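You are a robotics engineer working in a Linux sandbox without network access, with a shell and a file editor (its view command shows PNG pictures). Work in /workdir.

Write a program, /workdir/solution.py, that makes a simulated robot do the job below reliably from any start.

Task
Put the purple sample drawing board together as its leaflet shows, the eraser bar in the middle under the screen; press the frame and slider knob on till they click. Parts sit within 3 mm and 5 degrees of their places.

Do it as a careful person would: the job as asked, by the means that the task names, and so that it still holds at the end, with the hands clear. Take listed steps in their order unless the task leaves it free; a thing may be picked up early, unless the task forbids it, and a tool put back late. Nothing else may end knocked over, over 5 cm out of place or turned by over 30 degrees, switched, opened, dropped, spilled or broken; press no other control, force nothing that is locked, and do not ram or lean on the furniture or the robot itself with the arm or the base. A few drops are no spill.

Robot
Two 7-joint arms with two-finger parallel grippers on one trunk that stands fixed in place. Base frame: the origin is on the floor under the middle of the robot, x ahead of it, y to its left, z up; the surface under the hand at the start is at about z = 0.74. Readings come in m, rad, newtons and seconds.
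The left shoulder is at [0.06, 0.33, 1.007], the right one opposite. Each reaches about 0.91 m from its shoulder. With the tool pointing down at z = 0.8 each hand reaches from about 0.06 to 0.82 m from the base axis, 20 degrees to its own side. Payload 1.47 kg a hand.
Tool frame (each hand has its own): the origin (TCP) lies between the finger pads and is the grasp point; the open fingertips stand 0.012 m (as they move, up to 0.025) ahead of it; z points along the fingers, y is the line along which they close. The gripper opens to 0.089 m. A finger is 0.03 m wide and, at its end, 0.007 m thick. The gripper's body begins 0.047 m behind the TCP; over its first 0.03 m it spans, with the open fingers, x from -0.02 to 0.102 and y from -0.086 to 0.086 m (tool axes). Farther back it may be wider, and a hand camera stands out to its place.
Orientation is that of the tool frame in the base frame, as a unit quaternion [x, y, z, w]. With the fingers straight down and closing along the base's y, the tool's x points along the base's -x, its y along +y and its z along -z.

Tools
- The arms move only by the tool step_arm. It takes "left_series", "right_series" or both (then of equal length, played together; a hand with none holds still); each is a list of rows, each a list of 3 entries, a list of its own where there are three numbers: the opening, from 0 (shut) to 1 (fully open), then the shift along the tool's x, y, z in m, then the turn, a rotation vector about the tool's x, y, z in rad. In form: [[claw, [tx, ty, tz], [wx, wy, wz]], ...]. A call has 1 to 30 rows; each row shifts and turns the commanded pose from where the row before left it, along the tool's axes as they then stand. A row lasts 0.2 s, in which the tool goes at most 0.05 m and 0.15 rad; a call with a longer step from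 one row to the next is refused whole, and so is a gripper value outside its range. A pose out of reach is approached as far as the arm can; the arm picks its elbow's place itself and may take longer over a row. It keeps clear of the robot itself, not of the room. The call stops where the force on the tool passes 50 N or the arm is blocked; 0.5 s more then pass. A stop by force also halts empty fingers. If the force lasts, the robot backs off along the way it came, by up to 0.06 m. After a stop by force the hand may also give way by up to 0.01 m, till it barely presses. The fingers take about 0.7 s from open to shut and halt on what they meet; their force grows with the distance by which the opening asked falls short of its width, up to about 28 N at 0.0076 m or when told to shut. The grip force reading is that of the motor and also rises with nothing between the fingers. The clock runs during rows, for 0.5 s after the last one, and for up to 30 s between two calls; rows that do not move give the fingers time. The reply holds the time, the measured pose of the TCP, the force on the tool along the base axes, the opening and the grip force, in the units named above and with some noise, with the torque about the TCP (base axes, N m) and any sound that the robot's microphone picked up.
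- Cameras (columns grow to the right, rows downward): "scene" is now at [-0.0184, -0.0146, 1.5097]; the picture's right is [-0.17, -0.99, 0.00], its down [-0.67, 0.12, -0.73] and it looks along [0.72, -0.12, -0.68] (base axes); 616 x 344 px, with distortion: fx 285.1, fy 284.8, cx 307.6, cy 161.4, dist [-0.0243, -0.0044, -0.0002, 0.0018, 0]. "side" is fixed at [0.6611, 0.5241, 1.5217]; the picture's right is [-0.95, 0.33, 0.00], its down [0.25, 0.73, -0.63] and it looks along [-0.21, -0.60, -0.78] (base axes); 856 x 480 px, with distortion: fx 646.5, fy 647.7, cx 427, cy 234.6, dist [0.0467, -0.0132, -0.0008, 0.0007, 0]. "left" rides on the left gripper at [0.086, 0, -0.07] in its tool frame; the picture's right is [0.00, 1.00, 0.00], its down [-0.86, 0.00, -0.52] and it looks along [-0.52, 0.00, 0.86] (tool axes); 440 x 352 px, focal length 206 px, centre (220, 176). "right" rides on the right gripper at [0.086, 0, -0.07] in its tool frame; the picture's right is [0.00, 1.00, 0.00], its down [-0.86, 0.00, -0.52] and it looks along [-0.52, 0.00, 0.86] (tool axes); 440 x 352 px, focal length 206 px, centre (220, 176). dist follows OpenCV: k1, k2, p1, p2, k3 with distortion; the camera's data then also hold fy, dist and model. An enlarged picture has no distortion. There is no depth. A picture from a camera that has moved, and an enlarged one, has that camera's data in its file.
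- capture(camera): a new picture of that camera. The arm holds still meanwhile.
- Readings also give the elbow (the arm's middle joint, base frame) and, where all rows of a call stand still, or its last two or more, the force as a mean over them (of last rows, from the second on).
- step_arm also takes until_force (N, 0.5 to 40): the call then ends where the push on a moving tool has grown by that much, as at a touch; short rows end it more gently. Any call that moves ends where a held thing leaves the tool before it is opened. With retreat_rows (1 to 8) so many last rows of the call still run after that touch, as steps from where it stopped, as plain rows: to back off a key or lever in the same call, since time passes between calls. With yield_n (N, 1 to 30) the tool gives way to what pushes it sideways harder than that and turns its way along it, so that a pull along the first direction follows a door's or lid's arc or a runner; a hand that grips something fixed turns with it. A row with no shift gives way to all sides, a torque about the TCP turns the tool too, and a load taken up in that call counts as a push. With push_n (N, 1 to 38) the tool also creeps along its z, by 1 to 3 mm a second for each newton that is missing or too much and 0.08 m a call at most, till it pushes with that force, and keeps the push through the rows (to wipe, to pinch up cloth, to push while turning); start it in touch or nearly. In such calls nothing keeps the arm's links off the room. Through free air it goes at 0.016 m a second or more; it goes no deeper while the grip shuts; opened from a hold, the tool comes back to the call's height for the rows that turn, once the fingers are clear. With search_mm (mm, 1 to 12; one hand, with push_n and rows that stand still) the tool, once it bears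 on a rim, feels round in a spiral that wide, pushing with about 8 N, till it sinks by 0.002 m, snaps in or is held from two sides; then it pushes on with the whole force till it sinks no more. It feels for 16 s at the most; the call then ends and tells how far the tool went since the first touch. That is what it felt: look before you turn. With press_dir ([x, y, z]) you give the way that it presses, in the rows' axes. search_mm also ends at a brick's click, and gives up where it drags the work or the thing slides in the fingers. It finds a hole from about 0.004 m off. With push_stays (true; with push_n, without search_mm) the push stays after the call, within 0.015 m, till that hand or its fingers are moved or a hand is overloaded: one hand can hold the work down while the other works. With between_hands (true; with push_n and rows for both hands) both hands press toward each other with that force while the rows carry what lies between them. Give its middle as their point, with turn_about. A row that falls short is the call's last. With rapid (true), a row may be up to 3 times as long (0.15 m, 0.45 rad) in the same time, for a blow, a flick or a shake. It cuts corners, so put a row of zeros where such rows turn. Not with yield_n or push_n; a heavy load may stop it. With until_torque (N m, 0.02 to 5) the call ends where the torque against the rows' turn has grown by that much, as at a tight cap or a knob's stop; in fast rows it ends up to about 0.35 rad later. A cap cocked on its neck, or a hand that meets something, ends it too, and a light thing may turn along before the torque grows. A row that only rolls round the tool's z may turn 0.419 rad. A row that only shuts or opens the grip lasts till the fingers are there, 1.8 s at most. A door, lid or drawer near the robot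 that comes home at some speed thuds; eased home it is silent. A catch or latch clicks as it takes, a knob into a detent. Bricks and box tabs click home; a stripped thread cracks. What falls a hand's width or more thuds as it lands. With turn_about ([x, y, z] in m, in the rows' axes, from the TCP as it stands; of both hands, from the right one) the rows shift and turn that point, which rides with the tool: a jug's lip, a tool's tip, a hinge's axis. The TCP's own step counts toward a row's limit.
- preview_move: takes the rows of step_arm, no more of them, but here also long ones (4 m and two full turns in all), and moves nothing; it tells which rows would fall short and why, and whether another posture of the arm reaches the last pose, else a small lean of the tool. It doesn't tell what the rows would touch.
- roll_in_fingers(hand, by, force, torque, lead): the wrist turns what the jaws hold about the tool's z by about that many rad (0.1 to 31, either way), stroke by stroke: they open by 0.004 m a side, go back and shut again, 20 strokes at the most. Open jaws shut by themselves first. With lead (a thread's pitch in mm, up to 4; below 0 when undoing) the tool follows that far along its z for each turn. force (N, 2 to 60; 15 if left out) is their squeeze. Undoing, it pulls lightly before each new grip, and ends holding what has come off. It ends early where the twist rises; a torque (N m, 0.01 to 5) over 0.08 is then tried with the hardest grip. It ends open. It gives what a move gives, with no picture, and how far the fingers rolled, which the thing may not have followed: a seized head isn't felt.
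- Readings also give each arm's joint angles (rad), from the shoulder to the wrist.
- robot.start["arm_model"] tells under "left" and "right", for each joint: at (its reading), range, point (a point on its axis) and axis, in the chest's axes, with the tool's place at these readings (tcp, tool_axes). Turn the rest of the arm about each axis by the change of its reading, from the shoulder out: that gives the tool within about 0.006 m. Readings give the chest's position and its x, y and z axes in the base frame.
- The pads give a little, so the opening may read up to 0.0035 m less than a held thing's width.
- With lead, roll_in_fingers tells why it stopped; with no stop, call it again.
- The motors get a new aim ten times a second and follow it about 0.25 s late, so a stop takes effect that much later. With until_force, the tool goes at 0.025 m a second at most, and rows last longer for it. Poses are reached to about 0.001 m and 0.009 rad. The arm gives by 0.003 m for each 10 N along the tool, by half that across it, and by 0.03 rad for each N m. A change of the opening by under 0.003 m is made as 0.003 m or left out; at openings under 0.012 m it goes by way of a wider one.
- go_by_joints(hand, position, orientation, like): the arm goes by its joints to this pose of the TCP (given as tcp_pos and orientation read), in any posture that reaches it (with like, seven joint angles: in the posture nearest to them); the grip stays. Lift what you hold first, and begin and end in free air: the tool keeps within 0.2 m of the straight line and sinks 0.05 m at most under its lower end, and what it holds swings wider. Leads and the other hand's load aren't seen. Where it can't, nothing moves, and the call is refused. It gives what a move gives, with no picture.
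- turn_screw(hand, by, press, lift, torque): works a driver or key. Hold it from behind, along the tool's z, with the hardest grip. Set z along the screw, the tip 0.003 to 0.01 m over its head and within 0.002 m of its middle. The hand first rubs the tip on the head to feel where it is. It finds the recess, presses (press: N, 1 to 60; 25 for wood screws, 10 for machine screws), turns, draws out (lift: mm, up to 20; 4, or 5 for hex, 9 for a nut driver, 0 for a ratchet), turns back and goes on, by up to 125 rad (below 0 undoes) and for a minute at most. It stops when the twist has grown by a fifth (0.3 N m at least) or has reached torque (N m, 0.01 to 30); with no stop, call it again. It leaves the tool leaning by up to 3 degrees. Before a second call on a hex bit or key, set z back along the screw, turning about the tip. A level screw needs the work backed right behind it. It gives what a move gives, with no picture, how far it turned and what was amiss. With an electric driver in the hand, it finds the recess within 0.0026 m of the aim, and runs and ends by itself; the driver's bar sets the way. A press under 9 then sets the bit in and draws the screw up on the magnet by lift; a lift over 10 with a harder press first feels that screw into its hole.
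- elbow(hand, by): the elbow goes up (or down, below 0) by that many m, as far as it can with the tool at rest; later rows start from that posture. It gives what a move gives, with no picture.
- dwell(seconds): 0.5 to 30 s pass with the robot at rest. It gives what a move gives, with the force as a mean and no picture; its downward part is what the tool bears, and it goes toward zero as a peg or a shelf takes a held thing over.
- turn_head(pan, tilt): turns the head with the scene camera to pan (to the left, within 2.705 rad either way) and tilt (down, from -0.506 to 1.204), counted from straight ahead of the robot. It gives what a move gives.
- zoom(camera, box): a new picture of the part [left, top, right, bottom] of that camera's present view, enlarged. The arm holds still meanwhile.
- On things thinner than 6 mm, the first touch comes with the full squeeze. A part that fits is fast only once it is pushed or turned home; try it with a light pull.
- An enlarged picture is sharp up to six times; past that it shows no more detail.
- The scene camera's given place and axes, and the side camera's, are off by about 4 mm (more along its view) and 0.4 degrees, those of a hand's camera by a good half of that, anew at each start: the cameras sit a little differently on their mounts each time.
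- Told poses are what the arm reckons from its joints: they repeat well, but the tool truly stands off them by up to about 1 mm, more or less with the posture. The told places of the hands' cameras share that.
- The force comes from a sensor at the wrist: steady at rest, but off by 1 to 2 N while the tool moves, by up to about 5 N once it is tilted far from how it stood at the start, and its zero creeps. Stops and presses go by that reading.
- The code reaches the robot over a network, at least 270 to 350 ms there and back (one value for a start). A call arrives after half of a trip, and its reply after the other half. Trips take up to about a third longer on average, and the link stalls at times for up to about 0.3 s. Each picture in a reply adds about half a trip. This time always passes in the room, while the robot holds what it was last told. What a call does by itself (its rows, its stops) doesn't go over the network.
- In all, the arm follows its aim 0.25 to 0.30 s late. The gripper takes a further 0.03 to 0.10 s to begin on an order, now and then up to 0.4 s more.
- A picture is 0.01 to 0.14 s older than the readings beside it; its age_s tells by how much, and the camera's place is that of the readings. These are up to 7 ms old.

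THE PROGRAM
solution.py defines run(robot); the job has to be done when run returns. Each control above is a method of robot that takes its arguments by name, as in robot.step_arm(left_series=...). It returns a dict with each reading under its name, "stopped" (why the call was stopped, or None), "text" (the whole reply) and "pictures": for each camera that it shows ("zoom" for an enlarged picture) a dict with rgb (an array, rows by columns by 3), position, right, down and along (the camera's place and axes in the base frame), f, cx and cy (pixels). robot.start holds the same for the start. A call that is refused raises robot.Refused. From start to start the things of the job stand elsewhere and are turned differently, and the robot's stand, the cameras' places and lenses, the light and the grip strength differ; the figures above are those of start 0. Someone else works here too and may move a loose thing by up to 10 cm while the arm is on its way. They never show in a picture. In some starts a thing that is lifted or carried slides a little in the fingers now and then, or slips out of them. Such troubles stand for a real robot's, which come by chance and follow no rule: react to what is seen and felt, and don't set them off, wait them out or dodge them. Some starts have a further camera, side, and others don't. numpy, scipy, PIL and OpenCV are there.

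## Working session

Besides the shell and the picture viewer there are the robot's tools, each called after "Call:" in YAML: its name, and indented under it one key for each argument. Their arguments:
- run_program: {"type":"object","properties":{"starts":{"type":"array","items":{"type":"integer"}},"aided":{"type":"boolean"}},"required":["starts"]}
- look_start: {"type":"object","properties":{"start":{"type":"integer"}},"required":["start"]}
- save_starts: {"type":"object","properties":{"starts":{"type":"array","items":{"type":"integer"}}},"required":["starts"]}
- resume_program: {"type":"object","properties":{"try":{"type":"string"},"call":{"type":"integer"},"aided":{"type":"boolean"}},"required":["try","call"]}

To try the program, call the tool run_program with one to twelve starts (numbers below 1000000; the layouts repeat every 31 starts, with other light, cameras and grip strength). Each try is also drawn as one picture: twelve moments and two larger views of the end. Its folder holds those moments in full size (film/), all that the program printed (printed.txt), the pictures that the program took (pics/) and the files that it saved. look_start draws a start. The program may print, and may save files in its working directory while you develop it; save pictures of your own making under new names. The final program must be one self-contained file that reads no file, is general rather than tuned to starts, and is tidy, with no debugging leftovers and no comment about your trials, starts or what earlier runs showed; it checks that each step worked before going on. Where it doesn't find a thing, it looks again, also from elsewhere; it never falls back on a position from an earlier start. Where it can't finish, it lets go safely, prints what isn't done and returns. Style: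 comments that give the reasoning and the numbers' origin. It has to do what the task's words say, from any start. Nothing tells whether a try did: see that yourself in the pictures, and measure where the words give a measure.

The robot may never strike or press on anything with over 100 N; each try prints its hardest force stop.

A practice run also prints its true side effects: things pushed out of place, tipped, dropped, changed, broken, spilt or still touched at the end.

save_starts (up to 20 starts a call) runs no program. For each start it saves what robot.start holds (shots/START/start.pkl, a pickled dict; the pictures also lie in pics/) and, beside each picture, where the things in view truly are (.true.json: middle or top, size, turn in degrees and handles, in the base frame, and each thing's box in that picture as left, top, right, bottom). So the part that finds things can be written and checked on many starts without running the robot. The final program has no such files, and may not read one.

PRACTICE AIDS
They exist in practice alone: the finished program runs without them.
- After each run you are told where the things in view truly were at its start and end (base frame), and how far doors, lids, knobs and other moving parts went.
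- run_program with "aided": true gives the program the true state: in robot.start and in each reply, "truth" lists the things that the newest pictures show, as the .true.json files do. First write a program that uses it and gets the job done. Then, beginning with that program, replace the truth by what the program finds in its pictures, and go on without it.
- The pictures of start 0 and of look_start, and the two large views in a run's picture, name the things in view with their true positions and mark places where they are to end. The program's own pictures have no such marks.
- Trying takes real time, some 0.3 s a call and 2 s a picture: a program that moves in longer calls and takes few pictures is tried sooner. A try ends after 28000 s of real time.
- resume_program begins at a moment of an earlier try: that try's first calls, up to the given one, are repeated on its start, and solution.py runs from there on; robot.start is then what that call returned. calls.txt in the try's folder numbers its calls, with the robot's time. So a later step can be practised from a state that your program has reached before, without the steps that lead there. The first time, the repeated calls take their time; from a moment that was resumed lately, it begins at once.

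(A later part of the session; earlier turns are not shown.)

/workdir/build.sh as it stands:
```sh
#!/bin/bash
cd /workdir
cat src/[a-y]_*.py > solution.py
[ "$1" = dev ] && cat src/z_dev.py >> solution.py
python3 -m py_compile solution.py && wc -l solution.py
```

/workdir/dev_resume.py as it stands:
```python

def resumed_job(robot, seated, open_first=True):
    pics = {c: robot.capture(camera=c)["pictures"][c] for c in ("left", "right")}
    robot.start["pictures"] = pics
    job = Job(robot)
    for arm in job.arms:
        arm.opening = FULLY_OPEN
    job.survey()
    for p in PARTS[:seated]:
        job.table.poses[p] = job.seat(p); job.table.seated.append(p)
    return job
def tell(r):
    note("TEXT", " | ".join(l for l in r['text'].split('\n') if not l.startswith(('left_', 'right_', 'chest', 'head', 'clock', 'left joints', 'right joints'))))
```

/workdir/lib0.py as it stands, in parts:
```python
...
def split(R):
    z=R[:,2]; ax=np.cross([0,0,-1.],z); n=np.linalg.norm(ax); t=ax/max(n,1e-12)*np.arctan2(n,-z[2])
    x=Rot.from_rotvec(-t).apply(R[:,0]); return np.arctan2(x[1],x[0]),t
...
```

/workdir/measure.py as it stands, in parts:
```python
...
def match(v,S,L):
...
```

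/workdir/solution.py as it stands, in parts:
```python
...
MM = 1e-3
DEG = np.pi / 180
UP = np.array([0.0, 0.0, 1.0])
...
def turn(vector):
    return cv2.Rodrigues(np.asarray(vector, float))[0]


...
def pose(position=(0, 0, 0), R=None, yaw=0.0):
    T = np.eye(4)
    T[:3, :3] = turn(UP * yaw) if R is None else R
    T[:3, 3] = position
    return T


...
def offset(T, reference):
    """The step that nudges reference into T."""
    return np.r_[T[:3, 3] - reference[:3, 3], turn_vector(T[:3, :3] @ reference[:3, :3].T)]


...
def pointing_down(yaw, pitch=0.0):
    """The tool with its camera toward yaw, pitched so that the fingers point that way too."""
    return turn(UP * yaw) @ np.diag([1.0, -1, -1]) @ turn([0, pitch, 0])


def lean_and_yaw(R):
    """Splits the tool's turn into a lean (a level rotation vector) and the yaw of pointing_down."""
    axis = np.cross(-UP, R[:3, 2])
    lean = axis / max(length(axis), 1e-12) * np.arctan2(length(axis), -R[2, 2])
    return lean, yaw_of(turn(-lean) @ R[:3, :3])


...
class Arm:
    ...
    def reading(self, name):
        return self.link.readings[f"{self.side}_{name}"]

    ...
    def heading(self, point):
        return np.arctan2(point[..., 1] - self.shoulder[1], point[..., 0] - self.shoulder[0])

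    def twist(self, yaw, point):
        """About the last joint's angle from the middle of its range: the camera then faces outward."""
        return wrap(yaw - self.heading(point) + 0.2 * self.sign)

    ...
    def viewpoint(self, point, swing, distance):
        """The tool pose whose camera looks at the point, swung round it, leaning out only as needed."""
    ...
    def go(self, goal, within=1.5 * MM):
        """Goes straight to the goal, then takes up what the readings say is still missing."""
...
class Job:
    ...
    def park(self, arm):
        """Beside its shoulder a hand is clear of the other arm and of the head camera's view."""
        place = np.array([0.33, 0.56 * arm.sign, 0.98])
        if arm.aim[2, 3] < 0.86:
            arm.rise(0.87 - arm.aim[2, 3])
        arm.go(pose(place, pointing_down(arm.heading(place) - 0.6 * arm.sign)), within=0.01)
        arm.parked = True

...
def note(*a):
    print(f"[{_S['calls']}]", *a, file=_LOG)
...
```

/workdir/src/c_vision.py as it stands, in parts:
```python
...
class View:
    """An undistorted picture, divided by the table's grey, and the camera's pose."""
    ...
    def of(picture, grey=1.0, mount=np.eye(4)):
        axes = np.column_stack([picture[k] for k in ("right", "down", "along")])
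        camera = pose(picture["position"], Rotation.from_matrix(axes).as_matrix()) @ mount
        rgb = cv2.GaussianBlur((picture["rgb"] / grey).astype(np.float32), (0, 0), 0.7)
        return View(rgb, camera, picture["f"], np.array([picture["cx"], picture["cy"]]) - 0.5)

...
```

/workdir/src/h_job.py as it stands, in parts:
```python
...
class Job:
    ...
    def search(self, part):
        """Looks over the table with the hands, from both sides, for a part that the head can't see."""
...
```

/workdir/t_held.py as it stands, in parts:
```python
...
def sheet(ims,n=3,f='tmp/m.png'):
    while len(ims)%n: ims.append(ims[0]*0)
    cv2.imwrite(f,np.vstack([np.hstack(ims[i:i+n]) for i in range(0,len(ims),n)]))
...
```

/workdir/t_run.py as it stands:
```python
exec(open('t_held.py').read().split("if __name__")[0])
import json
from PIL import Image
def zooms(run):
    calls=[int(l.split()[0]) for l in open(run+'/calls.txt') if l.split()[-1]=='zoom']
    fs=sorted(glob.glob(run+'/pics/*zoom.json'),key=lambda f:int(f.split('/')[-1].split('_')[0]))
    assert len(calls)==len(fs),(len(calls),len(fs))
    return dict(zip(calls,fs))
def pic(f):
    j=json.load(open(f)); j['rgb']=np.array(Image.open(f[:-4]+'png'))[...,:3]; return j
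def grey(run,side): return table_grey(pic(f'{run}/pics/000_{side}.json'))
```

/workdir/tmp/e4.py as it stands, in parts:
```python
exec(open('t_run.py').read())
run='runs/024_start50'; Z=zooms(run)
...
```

```bash
cd /workdir && cut -c1-260 runs/025_start50/log.txt
```

```text
[0] joints [2.693, -0.812, -2.4, 1.426, -0.646, 0.962, 0.974] [-0.646, -0.414, -0.051, 2.398, -0.024, 1.157, -0.574] [0.2911, 0.4021, 1.1809] [0.0, 0.2, 0.1] [-0.04, -0.01, 0.01]
[0] keys ['stopped', 'text', 'clock', 'left_tcp_pos', 'left_orientation', 'left_contact_force', 'left_wrist_torque', 'left_finger_gap', 'left_gripper_force', 'left_joint angles', 'left_elbow', 'right_tcp_pos', 'right_orientation', 'right_contact_force', 'right
[2] joints parked [1.773, 0.48, -2.566, 2.382, 0.276, 1.187, -0.845] [-0.646, -0.398, -0.052, 2.393, -0.024, 1.148, -0.576]
[8] measure_case left t=243
[17]     fit 11 case [0.89 0.48] 1778 d [ 1.67 -0.45  0.    0.   -0.   -0.45] z 0.0 tilt 0.0
[17] as is left mount [ 0.89  0.15  1.92 -2.11  5.26  1.49] case [685.05 -13.65 740.  ] joints [0.942, 0.853, -0.716, 1.216, 0.592, 1.093, -1.147] [0.2331, 0.15, 1.17]
[19] TEXT 
[19] joints parked [0.192, -0.578, -0.757, 2.377, -0.414, 1.234, -0.227] [-0.059, 0.3899, 1.273]
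[19] measure_case left t=268
[29]     fit 23 case [0.88 0.48] 1757 d [ 2.25 -0.23  0.    0.   -0.    0.07] z 0.0 tilt 0.0
[29] after joints left mount [ 0.82  0.93  1.18 -1.43  5.27  1.76] case [685.23 -11.95 740.  ] joints [0.438, 0.693, 0.098, 1.307, -0.072, 0.97, -0.829] [0.264, 0.229, 1.1989]
[31] TEXT 
[31] joints parked [0.265, -0.618, -0.813, 2.372, -0.456, 1.255, -0.185] [-0.065, 0.404, 1.2671]
[31] measure_case left t=290
[41]     fit 35 case [0.89 0.46] 1760 d [ 2.26 -0.26  0.    0.   -0.    0.01] z 0.0 tilt 0.0
[41] after joints left mount [ 0.68  0.92  1.3  -1.58  5.35  1.85] case [685.3  -12.15 740.  ] joints [0.517, 0.684, -0.019, 1.318, 0.014, 0.96, -0.874] [0.257, 0.2191, 1.201]
[42] measure_case right t=311
[52]     fit 45 case [0.88 0.43] 1742 d [ 2.63  0.74 -0.01  0.    0.    0.21] z -0.0 tilt 0.0
[52] as is right mount [-2.46  0.62 -3.72  0.17  0.46  0.61] case [683.41 -10.63 739.99] joints [-0.049, 0.801, 0.789, 1.346, -0.635, 1.063, -0.538] [0.298, -0.304, 1.1842]
```

```bash
cd /workdir
cat > exp.py <<'E'

def run(robot):
    pics = {c: robot.capture(camera=c)["pictures"][c] for c in ("left", "right")}
    robot.start["pictures"] = pics
    job = Job(robot)
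    L, R = job.arms
    def show(tag, a):
        note(tag, a.side, a.reading("joint angles"), "elbow", a.reading("elbow"), "off", np.r_[offset(a.tool, a.aim)[:3] / MM, offset(a.tool, a.aim)[3:] / DEG], "t", job.link.readings["clock"])
    def joints(a, goal):
        p = goal[:3, 3]
        like = [-a.sign * a.heading(p), 0.2, 0, 1.9, 0, 1.1, a.sign * a.twist(lean_and_yaw(goal)[1], p)]
        r = job.link("go_by_joints", hand=a.side, position=p.tolist(), orientation=Rotation.from_matrix(goal[:3, :3]).as_quat().tolist(), like=[float(x) for x in like])
        a.aim = goal; tell(r); show("joints", a)
    def elbow(a):
        r = job.link("elbow", hand=a.side, by=0.3); tell(r); show("elbow", a)
    show("start", L)
    elbow(L)
    for a in (L, R):
        job.park(a); show("parked", a)
        joints(a, a.aim)
        for pt in ((0.70, 0.0), (0.44, 0.28), (0.46, 0.10), (0.8, 0.3), (0.6, -0.1)):
            pt = np.array([pt[0], pt[1] * a.sign, 0.75])
            if a.parked:
                h = a.heading(pt); p = a.shoulder + turn(UP * h) @ (0.5, 0, -0.07)
                joints(a, pose(p, pointing_down(h))); a.parked = False
            for sw in (-35, 35):
                a.go(a.viewpoint(pt, sw * DEG, 0.19)); show(f"view {pt} {sw}", a)
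            a.go(pose(pt + UP * 0.07, pointing_down(a.heading(pt) + 1.5, 0.2))); show("down", a)
            if abs(a.reading("joint angles")[2]) > 0.2: elbow(a)
        job.park(a); show("parked", a)
E
./build.sh dev; cat dev_resume.py exp.py >> solution.py
```

```text
1719 solution.py
```

Call:
resume_program:
  try: "024_start50"
  call: 136

```text
start 50: the program crashed; ended at 293 s after 24 calls; force stops 0; side effects: none; picture: runs/026_start50/film.png
truly, at the start (base frame, m): drawing board case middle [0.684, -0.011, 0.75], turned 179.0 degrees; eraser bar middle [0.579, 0.171, 0.752], turned 103.0 degrees; screen panel middle [0.765, 0.285, 0.76], turned -94.0 degrees; round shape stamp middle [0.522, 0.096, 0.751], turned -10.0 degrees; square shape stamp middle [0.707, 0.169, 0.751], turned -77.0 degrees; triangle shape stamp middle [0.463, 0.101, 0.751], turned -29.0 degrees; drawing stylus middle [0.604, 0.297, 0.761], turned -94.0 degrees; screen frame middle [0.645, -0.201, 0.748], turned -18.0 degrees; slider knob middle [0.802, -0.129, 0.747], turned 27.0 degrees
truly, at the end (base frame, m): drawing board case middle [0.684, -0.011, 0.75], turned 179.0 degrees; eraser bar middle [0.684, 0.001, 0.757], turned 179.0 degrees; screen panel middle [0.765, 0.285, 0.76], turned -94.0 degrees; round shape stamp middle [0.522, 0.096, 0.751], turned -10.0 degrees; square shape stamp middle [0.707, 0.169, 0.751], turned -77.0 degrees; triangle shape stamp middle [0.463, 0.101, 0.751], turned -29.0 degrees; drawing stylus middle [0.604, 0.297, 0.761], turned -94.0 degrees; screen frame middle [0.645, -0.201, 0.748], turned -18.0 degrees; slider knob middle [0.802, -0.129, 0.747], turned 27.0 degrees; parts rest middle [0.695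, 0.29, 0.75], turned -94.0 degrees; capital h sign letter middle [0.71, 0.42, 0.765], turned -82.0 degrees; capital p sign letter middle [0.78, 0.485, 0.765], turned -165.0 degrees; capital b sign letter middle [0.695, 0.495, 0.765], turned -110.0 degrees; capital a sign letter middle [0.625, 0.445, 0.765], turned 170.0 degrees; pink birthday box left front ear middle [0.368, -0.553, 0.741], turned to -0.0 degrees (shut 90.0, open 0.0); pink birthday box wall top middle [0.339, -0.66, 0.741], turned to -0.0 degrees (shut 90.0, open 0.0)
truly, parts that move: pink birthday box left front ear turns from 90 (shut) to 0 (open) degrees: -0 at the start, -0 to -0 on the way, -0 at the end; pink birthday box wall top turns from 90 (shut) to 0 (open) degrees: -0 at the start, -0 to -0 on the way, -0 at the end; pink birthday box inner wall turns from 90 (shut) to 0 (open) degrees: -0 at the start, -0 to -0 on the way, -0 at the end; pink birthday box front wall turns from 90 (shut) to 0 (open) degrees: -0 at the start, -0 to -0 on the way, -0 at the end; pink birthday box left side turns from 90 (shut) to 0 (open) degrees: -0 at the start, -0 to -0 on the way, -0 at the end
Traceback (most recent call last):
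  File "solution.py", line 1760, in run
    a.go(pose(pt + UP * 0.07, pointing_down(a.heading(pt) + 1.5, 0.2))); show("down", a)
    ~~~~^^^^^^^^^^^^^^^^^^^^^^^^^^^^^^^^^^^^^^^^^^^^^^^^^^^^^^^^^^^^^^^
  File "solution.py", line 1684, in g
    r = f(self, *a, **k)
  File "solution.py", line 711, in go
    raise Trouble(f"the {self.side} arm fell short by {miss / MM:.0f} mm")
<run_path>.Trouble: the left arm fell short by 11 mm
```

```bash
cd /workdir && cut -c1-240 runs/026_start50/log.txt | sed 's/  */ /g'
```

```text
[0] start left [2.693, -0.812, -2.4, 1.426, -0.646, 0.962, 0.974] elbow [0.2911, 0.402, 1.1811] off [0. 0. 0. 0. 0. 0.] t 235.8
[1] TEXT left hand out of reach, approached as far as the arm can: row 1
[1] elbow left [2.866, -0.724, -2.667, 1.445, -0.407, 0.888, 0.853] elbow [0.2871, 0.3691, 1.1962] off [ 0.3 0.4 -0.2 0.14 -0.08 0.01] t 238.4
[2] parked left [1.923, 0.447, -2.693, 2.389, 0.204, 1.166, -0.784] elbow [0.0519, 0.243, 1.2919] off [-0.4 0.4 0.4 0.11 0.01 0.03] t 242.1
[3] TEXT 
[3] joints left [-0.7, -0.398, -0.005, 2.395, -0.002, 1.147, -0.6] elbow [0.0099, 0.288, 1.2971] off [-0.2 -0.2 -0.2 -0.11 -0.01 -0.2 ] t 246.3
[4] TEXT 
[4] joints left [0.291, 0.134, 0.199, 1.97, -0.038, 1.04, 0.03] elbow [0.144, 0.2941, 1.2901] off [ 0.3 -1.56 -0.3 0.45 -0.11 -0.13] t 248.5
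[5] view [0.7 0. 0.75] -35 left [0.3, 0.761, 0.234, 1.344, -0.204, 0.888, -0.515] elbow [0.2851, 0.2481, 1.184] off [-0.32 -0.82 -0.62 0.14 0.18 -0.12] t 250.8
[6] view [0.7 0. 0.75] 35 left [0.489, 0.747, 0.002, 1.347, -0.005, 0.878, 0.628] elbow [0.2701, 0.2178, 1.1859] off [ 0.03 -0.48 -0.02 0.1 0.2 0.1 ] t 253.7
[7] down left [0.621, 1.178, -0.241, 0.654, 0.021, 1.311, 1.546] elbow [0.3029, 0.171, 1.072] off [-0.1 0. 0.6 -0.13 -0.19 -0.1 ] t 256.5
[8] TEXT left hand out of reach, approached as far as the arm can: row 1
[8] elbow left [0.621, 1.178, -0.239, 0.656, 0.021, 1.311, 1.545] elbow [0.3029, 0.171, 1.072] off [-0.2 0.1 0.2 -0.12 -0.19 -0.2 ] t 257.6
[9] view [0.44 0.28 0.75] -35 left [0.346, -0.319, -0.267, 2.779, -0.15, 0.499, -0.532] elbow [0.0229, 0.358, 1.3011] off [-0.43 0.56 -0.12 -0.24 -0.08 -0.04] t 261.7
[10] view [0.44 0.28 0.75] 35 left [0.15, -0.309, 0.005, 2.779, -0.003, 0.496, 0.642] elbow [0.0209, 0.336, 1.3023] off [-0.23 0.63 -0.02 -0.05 -0.09 0.26] t 264.6
[11] down left [-0.03, -0.016, 0.236, 2.543, -0.332, 0.641, 1.841] elbow [0.107, 0.319, 1.301] off [-0.2 0.2 -0.5 -0.03 0.04 -0.19] t 267.4
[12] TEXT left hand out of reach, approached as far as the arm can: row 1
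[12] elbow left [-0.03, -0.017, 0.234, 2.545, -0.332, 0.639, 1.84] elbow [0.1059, 0.319, 1.301] off [-0.4 0.3 -0.5 -0.03 0.04 -0.19] t 268.5
[13] view [0.46 0.1 0.75] -35 left [0.216, -0.045, 0.286, 2.513, 0.028, 0.497, -0.649] elbow [0.0931, 0.3081, 1.3019] off [ 0.27 0.55 -0.12 0.11 -0.06 0.08] t 273.8
[14] view [0.46 0.1 0.75] 35 left [0.195, -0.047, 0.349, 2.515, 0.017, 0.496, 0.625] elbow [0.091, 0.305, 1.3019] off [ 0.01 0.32 -0.62 0.07 -0.15 0.32] t 276.6
[15] down left [0.312, 0.215, 0.281, 2.253, -0.405, 0.721, 1.88] elbow [0.1621, 0.2819, 1.2819] off [ 0.1 0.4 -0.7 0.1 -0.19 0.16] t 279.5
[16] TEXT left hand out of reach, approached as far as the arm can: row 1
[16] elbow left [0.312, 0.215, 0.281, 2.253, -0.405, 0.721, 1.878] elbow [0.1621, 0.2819, 1.2831] off [ 0.1 0.4 -0.6 0.11 -0.19 0.06] t 280.6
[17] view [0.8 0.3 0.75] -35 left [-0.23, 0.876, 0.414, 1.185, -0.374, 0.979, -0.443] elbow [0.314, 0.368, 1.157] off [-0.44 1.32 -0.22 -0.18 0.38 0.07] t 284.3
[18] view [0.8 0.3 0.75] 35 left [-0.061, 0.834, 0.176, 1.21, -0.162, 0.934, 0.705] elbow [0.3122, 0.3358, 1.1661] off [-0.25 0.52 -0.22 -0.1 -0.2 0.22] t 287.2
[22] TROUBLE go the left arm fell short by 11 mm
```

```bash
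cd /workdir && grep -n "screen" runs/024_start32/log.txt | head -20 | cut -c1-200; cat > tmp/x.py <<'E'
exec(open('t_run.py').read())
import re
ims=[]
for run in sorted(glob.glob('runs/024_*'))+sorted(glob.glob('runs/020_*')):
    Z=zooms(run); L=open(run+'/log.txt').read()
    m=re.search(r'\[(\d+)\] locate (\w+) screen',L); side=m[2]
    n=int(re.search(r'fit (\d+) screen',L[m.end():])[1])
    ks=sorted(Z); i=ks.index(n)
    for k in ks[i:i+2]:
        v=View.of(pic(Z[k]),grey(run,side))
        c=v.rgb[150:200,190:250].reshape(-1,3); h=v.hsv[150:200,190:250].reshape(-1,3)
        print(run[-7:],k,np.median(c,0),np.percentile(h[:,2],[5,95]),np.median(h,0), 'img v pct',np.percentile(v.hsv[...,2],[10,50]))
        if k==n:
            im=np.clip(v.rgb*140,0,255).astype(np.uint8)[...,::-1].copy(); cv2.putText(im,run[-7:],(4,16),0,0.5,(0,255,255)); ims.append(im)
sheet(ims,4)
E
python3 tmp/x.py
```

```text
36:[60] install screen t=107
37:[60] locate left screen t=107
38:[66]     fit 63 screen [0.72 0.   0.   0.   0.   0.   0.   0.   0.   0.   0.   0.   0.   0.68] 678 d [-0.4  -0.75  3.85  0.24  4.5   0.42] z 19.7 tilt 4.4
41:[66] grasp screen  t=118
42:[71]     fit 70 screen [0.52] 362 d [-0.97 -1.23 -0.05  0.01 -0.01 -0.03] z 21.8 tilt 0.0
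51:[87] install screen t=151
52:[87] locate left screen t=151
53:[93]     fit 90 screen [0.69 0.   0.   0.   0.   0.   0.   0.   0.   0.   0.   0.   0.   0.65] 678 d [-0.57 -0.71  4.22  0.42  4.65  0.32] z 20.0 tilt 4.5
56:[93] grasp screen  t=167
57:[97]     fit 96 screen [0.5] 362 d [-0.87 -1.01 -0.01  0.01 -0.01 -0.04] z 22.1 tilt 0.0
63:[111] install screen t=194
64:[111] locate left screen t=194
66:[118]     fit 115 screen [0.04] 595 d [-0.27  1.14 -0.03  0.45  0.47 -0.46] z 39.1 tilt 59.3
70:[125] install screen t=219
71:[125] locate left screen t=219
73:[131]     fit 128 screen [0.03] 599 d [-0.15  1.04  0.34  0.6  -0.7  -1.11] z 39.5 tilt 58.0
77:[138] install screen t=243
78:[138] search screen t=243
79:[147]     fit 147 screen [0.19 0.23 0.42 0.47 0.72 0.52] 131 d [ -5.9  -16.19  16.41  -6.08  28.95 -16.04] z 16.4 tilt 29.5
80:[147] locate left screen t=268
start32 63 [1.15 1.2  1.25] [1.14 1.33] [215.51   0.08   1.25] img v pct [0.62 0.83]
start32 66 [1.1  1.14 1.2 ] [1.1 1.3] [215.24   0.09   1.2 ] img v pct [0.64 0.81]
start36 72 [1.24 1.28 1.36] [1.29 1.43] [215.61   0.09   1.36] img v pct [0.73 0.95]
start36 75 [1.42 1.46 1.53] [1.38 1.55] [218.59   0.07   1.53] img v pct [0.71 0.96]
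start49 59 [1.4  1.46 1.39] [1.38 1.51] [104.56   0.06   1.46] img v pct [0.79 1.04]
start49 62 [1.37 1.43 1.39] [1.38 1.49] [131.83   0.06   1.43] img v pct [0.78 0.99]
start50 133 [1.17 1.22 1.28] [1.24 1.36] [214.69   0.09   1.28] img v pct [0.66 0.82]
start50 136 [1.28 1.34 1.42] [1.34 1.49] [215.2    0.09   1.42] img v pct [0.66 0.93]
start53 93 [1.3  1.34 1.39] [1.28 1.44] [216.26   0.07   1.39] img v pct [0.74 0.94]
start53 96 [1.19 1.22 1.27] [1.15 1.31] [216.9    0.06   1.27] img v pct [0.64 0.85]
start57 67 [1.16 1.2  1.25] [1.21 1.3 ] [212.37   0.07   1.25] img v pct [0.7  0.86]
start57 70 [1.31 1.32 1.3 ] [1.3  1.35] [63.69  0.02  1.32] img v pct [0.67 0.91]
start59 66 [1.15 1.19 1.25] [1.16 1.31] [212.94   0.08   1.25] img v pct [0.64 0.81]
start59 69 [1.24 1.29 1.34] [1.23 1.39] [213.23   0.08   1.34] img v pct [0.66 0.87]
start61 70 [1.26 1.31 1.37] [0.53 1.43] [213.24   0.08   1.37] img v pct [0.66 0.88]
start61 73 [1.11 1.16 1.23] [0.61 1.28] [213.97   0.1    1.23] img v pct [0.71 0.9 ]
_start0 59 [1.22 1.28 1.36] [1.32 1.43] [213.74   0.1    1.36] img v pct [0.75 0.95]
_start0 61 [1.43 1.49 1.56] [1.5  1.59] [215.02   0.08   1.56] img v pct [0.73 0.98]
start12 58 [1.28 1.22 1.17] [1.25 1.34] [28.77  0.08  1.28] img v pct [0.79 0.97]
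start12 60 [1.35 1.22 1.17] [1.34 1.35] [17.22  0.13  1.35] img v pct [0.8  1.01]
start25 53 [1.33 1.36 1.44] [1.35 1.46] [220.66   0.08   1.44] img v pct [0.73 0.92]
start25 55 [1.25 1.3  1.36] [1.31 1.44] [215.68   0.09   1.36] img v pct [0.74 0.91]
```

```bash
cd /workdir && cat > t_stats.py <<'E'
import re,glob,sys,collections,numpy as np
S=collections.defaultdict(list)
for run in sys.argv[1:]:
    ctx=None; first=False
    for l in open(run+'/log.txt'):
        m=re.match(r'\[\d+\] (locate|grasp|insert|measure_case|survey)',l)
        if m: ctx=m[1]
        m=re.match(r'\[\d+\] +fit \d+ (\w+).*?\[(.*?)\] (\d+) d',l)
        if m: S[ctx,m[1]].append(max(map(float,m[2].split())))
for k in sorted(S): print(k,len(S[k]),np.percentile(S[k],[0,5,15,50,100]).round(2),np.sort(S[k])[:8])
E
python3 t_stats.py runs/024_start{32,36,49,53,57,59,61} runs/020_*
```

```text
('grasp', 'eraser') 9 [0.75 0.79 0.87 0.91 0.93] [0.75 0.86 0.9  0.91 0.91 0.92 0.92 0.93]
('grasp', 'frame') 8 [0.85 0.86 0.88 0.9  0.92] [0.85 0.88 0.88 0.9  0.91 0.91 0.91 0.92]
('grasp', 'knob') 9 [0.85 0.87 0.9  0.98 1.  ] [0.85 0.89 0.95 0.97 0.98 0.98 0.98 0.99]
('grasp', 'round') 10 [0.   0.   0.32 0.94 0.98] [0.   0.   0.91 0.93 0.94 0.94 0.96 0.96]
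('grasp', 'screen') 11 [0.5  0.51 0.66 0.89 0.98] [0.5  0.52 0.81 0.85 0.89 0.89 0.92 0.93]
('grasp', 'square') 16 [0.   0.62 0.83 0.9  0.94] [0.   0.82 0.82 0.85 0.86 0.89 0.89 0.9 ]
('grasp', 'stylus') 7 [0.93 0.94 0.96 0.97 0.99] [0.93 0.96 0.96 0.97 0.98 0.98 0.99]
('grasp', 'triangle') 11 [0.   0.48 0.96 0.97 1.  ] [0.   0.95 0.96 0.96 0.97 0.97 0.98 0.98]
('insert', 'case') 138 [0.49 0.79 0.83 0.95 1.  ] [0.49 0.71 0.73 0.75 0.75 0.75 0.79 0.79]
('insert', 'eraser') 21 [0.81 0.83 0.84 0.88 0.97] [0.81 0.83 0.83 0.84 0.85 0.85 0.85 0.85]
('insert', 'frame') 14 [0.83 0.83 0.85 0.88 0.9 ] [0.83 0.83 0.85 0.86 0.88 0.88 0.88 0.88]
('insert', 'knob') 13 [0.79 0.8  0.82 0.89 0.99] [0.79 0.8  0.82 0.84 0.86 0.86 0.89 0.9 ]
('insert', 'round') 15 [0.47 0.49 0.57 0.69 0.97] [0.47 0.5  0.56 0.63 0.67 0.68 0.69 0.69]
('insert', 'screen') 18 [0.89 0.91 0.92 0.95 1.  ] [0.89 0.91 0.91 0.92 0.92 0.92 0.92 0.94]
('insert', 'square') 29 [0.4  0.43 0.47 0.8  1.  ] [0.4  0.43 0.44 0.44 0.47 0.47 0.47 0.55]
('insert', 'stylus') 14 [0.85 0.86 0.88 0.93 0.98] [0.85 0.86 0.88 0.88 0.9  0.9  0.93 0.93]
('insert', 'triangle') 21 [0.76 0.82 0.85 0.95 1.  ] [0.76 0.82 0.85 0.85 0.88 0.91 0.91 0.92]
('locate', 'case') 115 [0.7  0.79 0.83 0.93 1.  ] [0.7  0.77 0.77 0.78 0.78 0.78 0.79 0.8 ]
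('locate', 'eraser') 24 [0.86 0.89 0.91 0.92 0.97] [0.86 0.89 0.9  0.91 0.91 0.91 0.91 0.92]
('locate', 'frame') 22 [0.87 0.94 0.95 0.97 0.99] [0.87 0.94 0.95 0.95 0.96 0.96 0.97 0.97]
('locate', 'knob') 30 [0.92 0.93 0.95 0.97 1.  ] [0.92 0.93 0.94 0.95 0.95 0.96 0.96 0.96]
('locate', 'round') 28 [0.88 0.88 0.89 0.94 0.97] [0.88 0.88 0.88 0.88 0.89 0.89 0.89 0.89]
('locate', 'screen') 23 [0.03 0.11 0.72 0.97 1.  ] [0.03 0.04 0.69 0.72 0.72 0.8  0.91 0.91]
('locate', 'square') 31 [0.85 0.9  0.94 0.96 1.  ] [0.85 0.89 0.9  0.93 0.93 0.94 0.94 0.94]
('locate', 'stylus') 14 [0.92 0.95 0.97 0.98 1.  ] [0.92 0.97 0.97 0.98 0.98 0.98 0.98 0.98]
('locate', 'triangle') 27 [0.87 0.88 0.9  0.95 1.  ] [0.87 0.88 0.89 0.89 0.9  0.92 0.92 0.92]
('measure_case', 'case') 19 [0.9  0.91 0.92 0.93 0.95] [0.9  0.91 0.92 0.92 0.92 0.92 0.93 0.93]
('measure_case', 'eraser') 6 [0.87 0.87 0.87 0.9  0.95] [0.87 0.87 0.87 0.92 0.93 0.95]
('measure_case', 'round') 1 [0.96 0.96 0.96 0.96 0.96] [0.96]
('measure_case', 'triangle') 1 [0.99 0.99 0.99 0.99 0.99] [0.99]
('survey', 'screen') 1 [0.72 0.72 0.72 0.72 0.72] [0.72]
```

```bash
cd /workdir && python3 summ.py runs/024_start{49,61,36,53}; ls runs/024_start61/held runs/024_start49/held
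```

```text
024_start49:
  [17]eraser lh2p0c1.2 v1.8 (0.6,-0.4)
  [56]screen lh0p0c1.4 v4.9 (0.5,-0.3)
  [97]triang lh0p8c1.6 v0.1 (0.6,-0.6)
  [140]square lh0p0c0.0 v6.2 [177]!insert it is not in the fingers as it was
  [193]square lh0p0c0.0 v0.5 (0.5,-0.1)
  [233]round lh0p24c2.2 [250]!grasp the fingers did not close on it
  [261]round lh0p-24cinf [268]!grasp no grip reaches it
  [276]round lh0p-24cinf [283]!grasp no grip reaches it
  [291]round lh0p-24cinf [298]!grasp no grip reaches it
  [306]round lh0p-24cinf [313]!grasp no grip reaches it
  [321]round lh0p-24cinf [329]!grasp no grip reaches it
  calls 331 real 416
024_start61:
  [17]eraser lh4p0c5.5 v-0.5 (0.5,-0.2)
  [66]screen lh0p8c2.2 v0.9 (0.6,-0.3)
  [102]triang lh0p0c0.0 v0.6 (0.4,-1.6)
  [141]square rh0p0c0.0 [164]!insert it is not in the fingers as it was
  [179]square rh0p0c0.0 [203]!insert it is not in the fingers as it was
  [219]square rh0p0c0.0 [240]!insert it is not in the fingers as it was
  [255]square rh0p0c0.0 [279]!insert it is not in the fingers as it was
  [295]square rh0p0c0.0 [314]!insert it is not in the fingers as it was
  [329]square rh0p0c0.0 [347]!insert it is not in the fingers as it was
  calls 356 real 438
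024_start36:
  [19]eraser lh1p0c0.4 v0.2 (0.4,-0.2)
  [69]screen lh0p8c2.1 v0.9 (0.5,-0.2)
  [109]triang rh0p8c1.3 [124]!go the right arm fell short by 34 mm
  [131]triang rh0p8c0.9 [141]!grasp it is no longer where it was
  [149]triang lh0p8c1.4 [175]!refit_case the case is not where it was
  [202]triang rh0p0c0.0 v0.8 (0.6,-0.9)
  [241]square lh0p0c0.3 v-0.2 (0.5,-0.8)
  [283]round lh0p32c2.6 v-0.5 (0.2,-0.9)
  [326]frame rh3p0c0.0 v1.8 (0.3,1.5) rh0p0c0.0 *snap@20.9 (0.2,0.2)
  [388]knob rh0p0c1.1 v1.5 (0.1,1.7) rh0p0c0.0 *snap@14.7 (0.5,0.4)
  [448]stylus rh0p0c5.3 v2.5 (0.3,0.3) inspect (0.6,-0.8) (0.4,-1.0) (0.4,-1.4) slider 0.0
  calls 517 real 633
024_start53:
  [18]eraser lh1p0c0.9 [38]!go row 12 (left hand): SLIP
  [49]eraser lh4p0c4.4 v-0.2 (0.3,-0.5)
  [90]screen lh0p0c1.6 v5.0 (0.5,-0.6)
  [127]triang rh0p0c0.0 v-0.2 (0.2,0.2)
  [182]square rh0p16c2.1 v7.0 v6.6 S1.7 (0.4,-0.8)
  [234]round rh0p32c2.6 v-0.4 (0.3,-1.3)
  [277]frame lh3p0c0.5 [297]!go row 5 (left hand): SLIP
  [308]frame rh0p0c0.9 v1.3 (0.2,1.4) lh0p0c0.3 *snap@17.3 (0.1,0.2)
  [372]knob rh0p0c0.9 v1.1 (1.1,1.3) rh0p0c0.2 *snap@14.7 (0.1,0.1)
  [438]stylus lh0p0c3.7 v0.6 (0.6,0.8) inspect (0.6,-0.2) (0.3,-1.0) (0.3,-1.1) slider 2.8 lh0p-16c1.2 slider 0.4
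  calls 528 real 664
runs/024_start49/held:
039.pkl
043.pkl
075.pkl
079.pkl
117.pkl
122.pkl
162.pkl
166.pkl
177.pkl
212.pkl
216.pkl

runs/024_start61/held:
048.pkl
052.pkl
084.pkl
088.pkl
123.pkl
127.pkl
164.pkl
199.pkl
203.pkl
240.pkl
275.pkl
279.pkl
314.pkl
347.pkl
```

```bash
cd /workdir && python3 t_held.py runs/024_start61/held/{164,199,203}.pkl runs/024_start49/held/{162,166,177}.pkl
```

```text
(no output)
```

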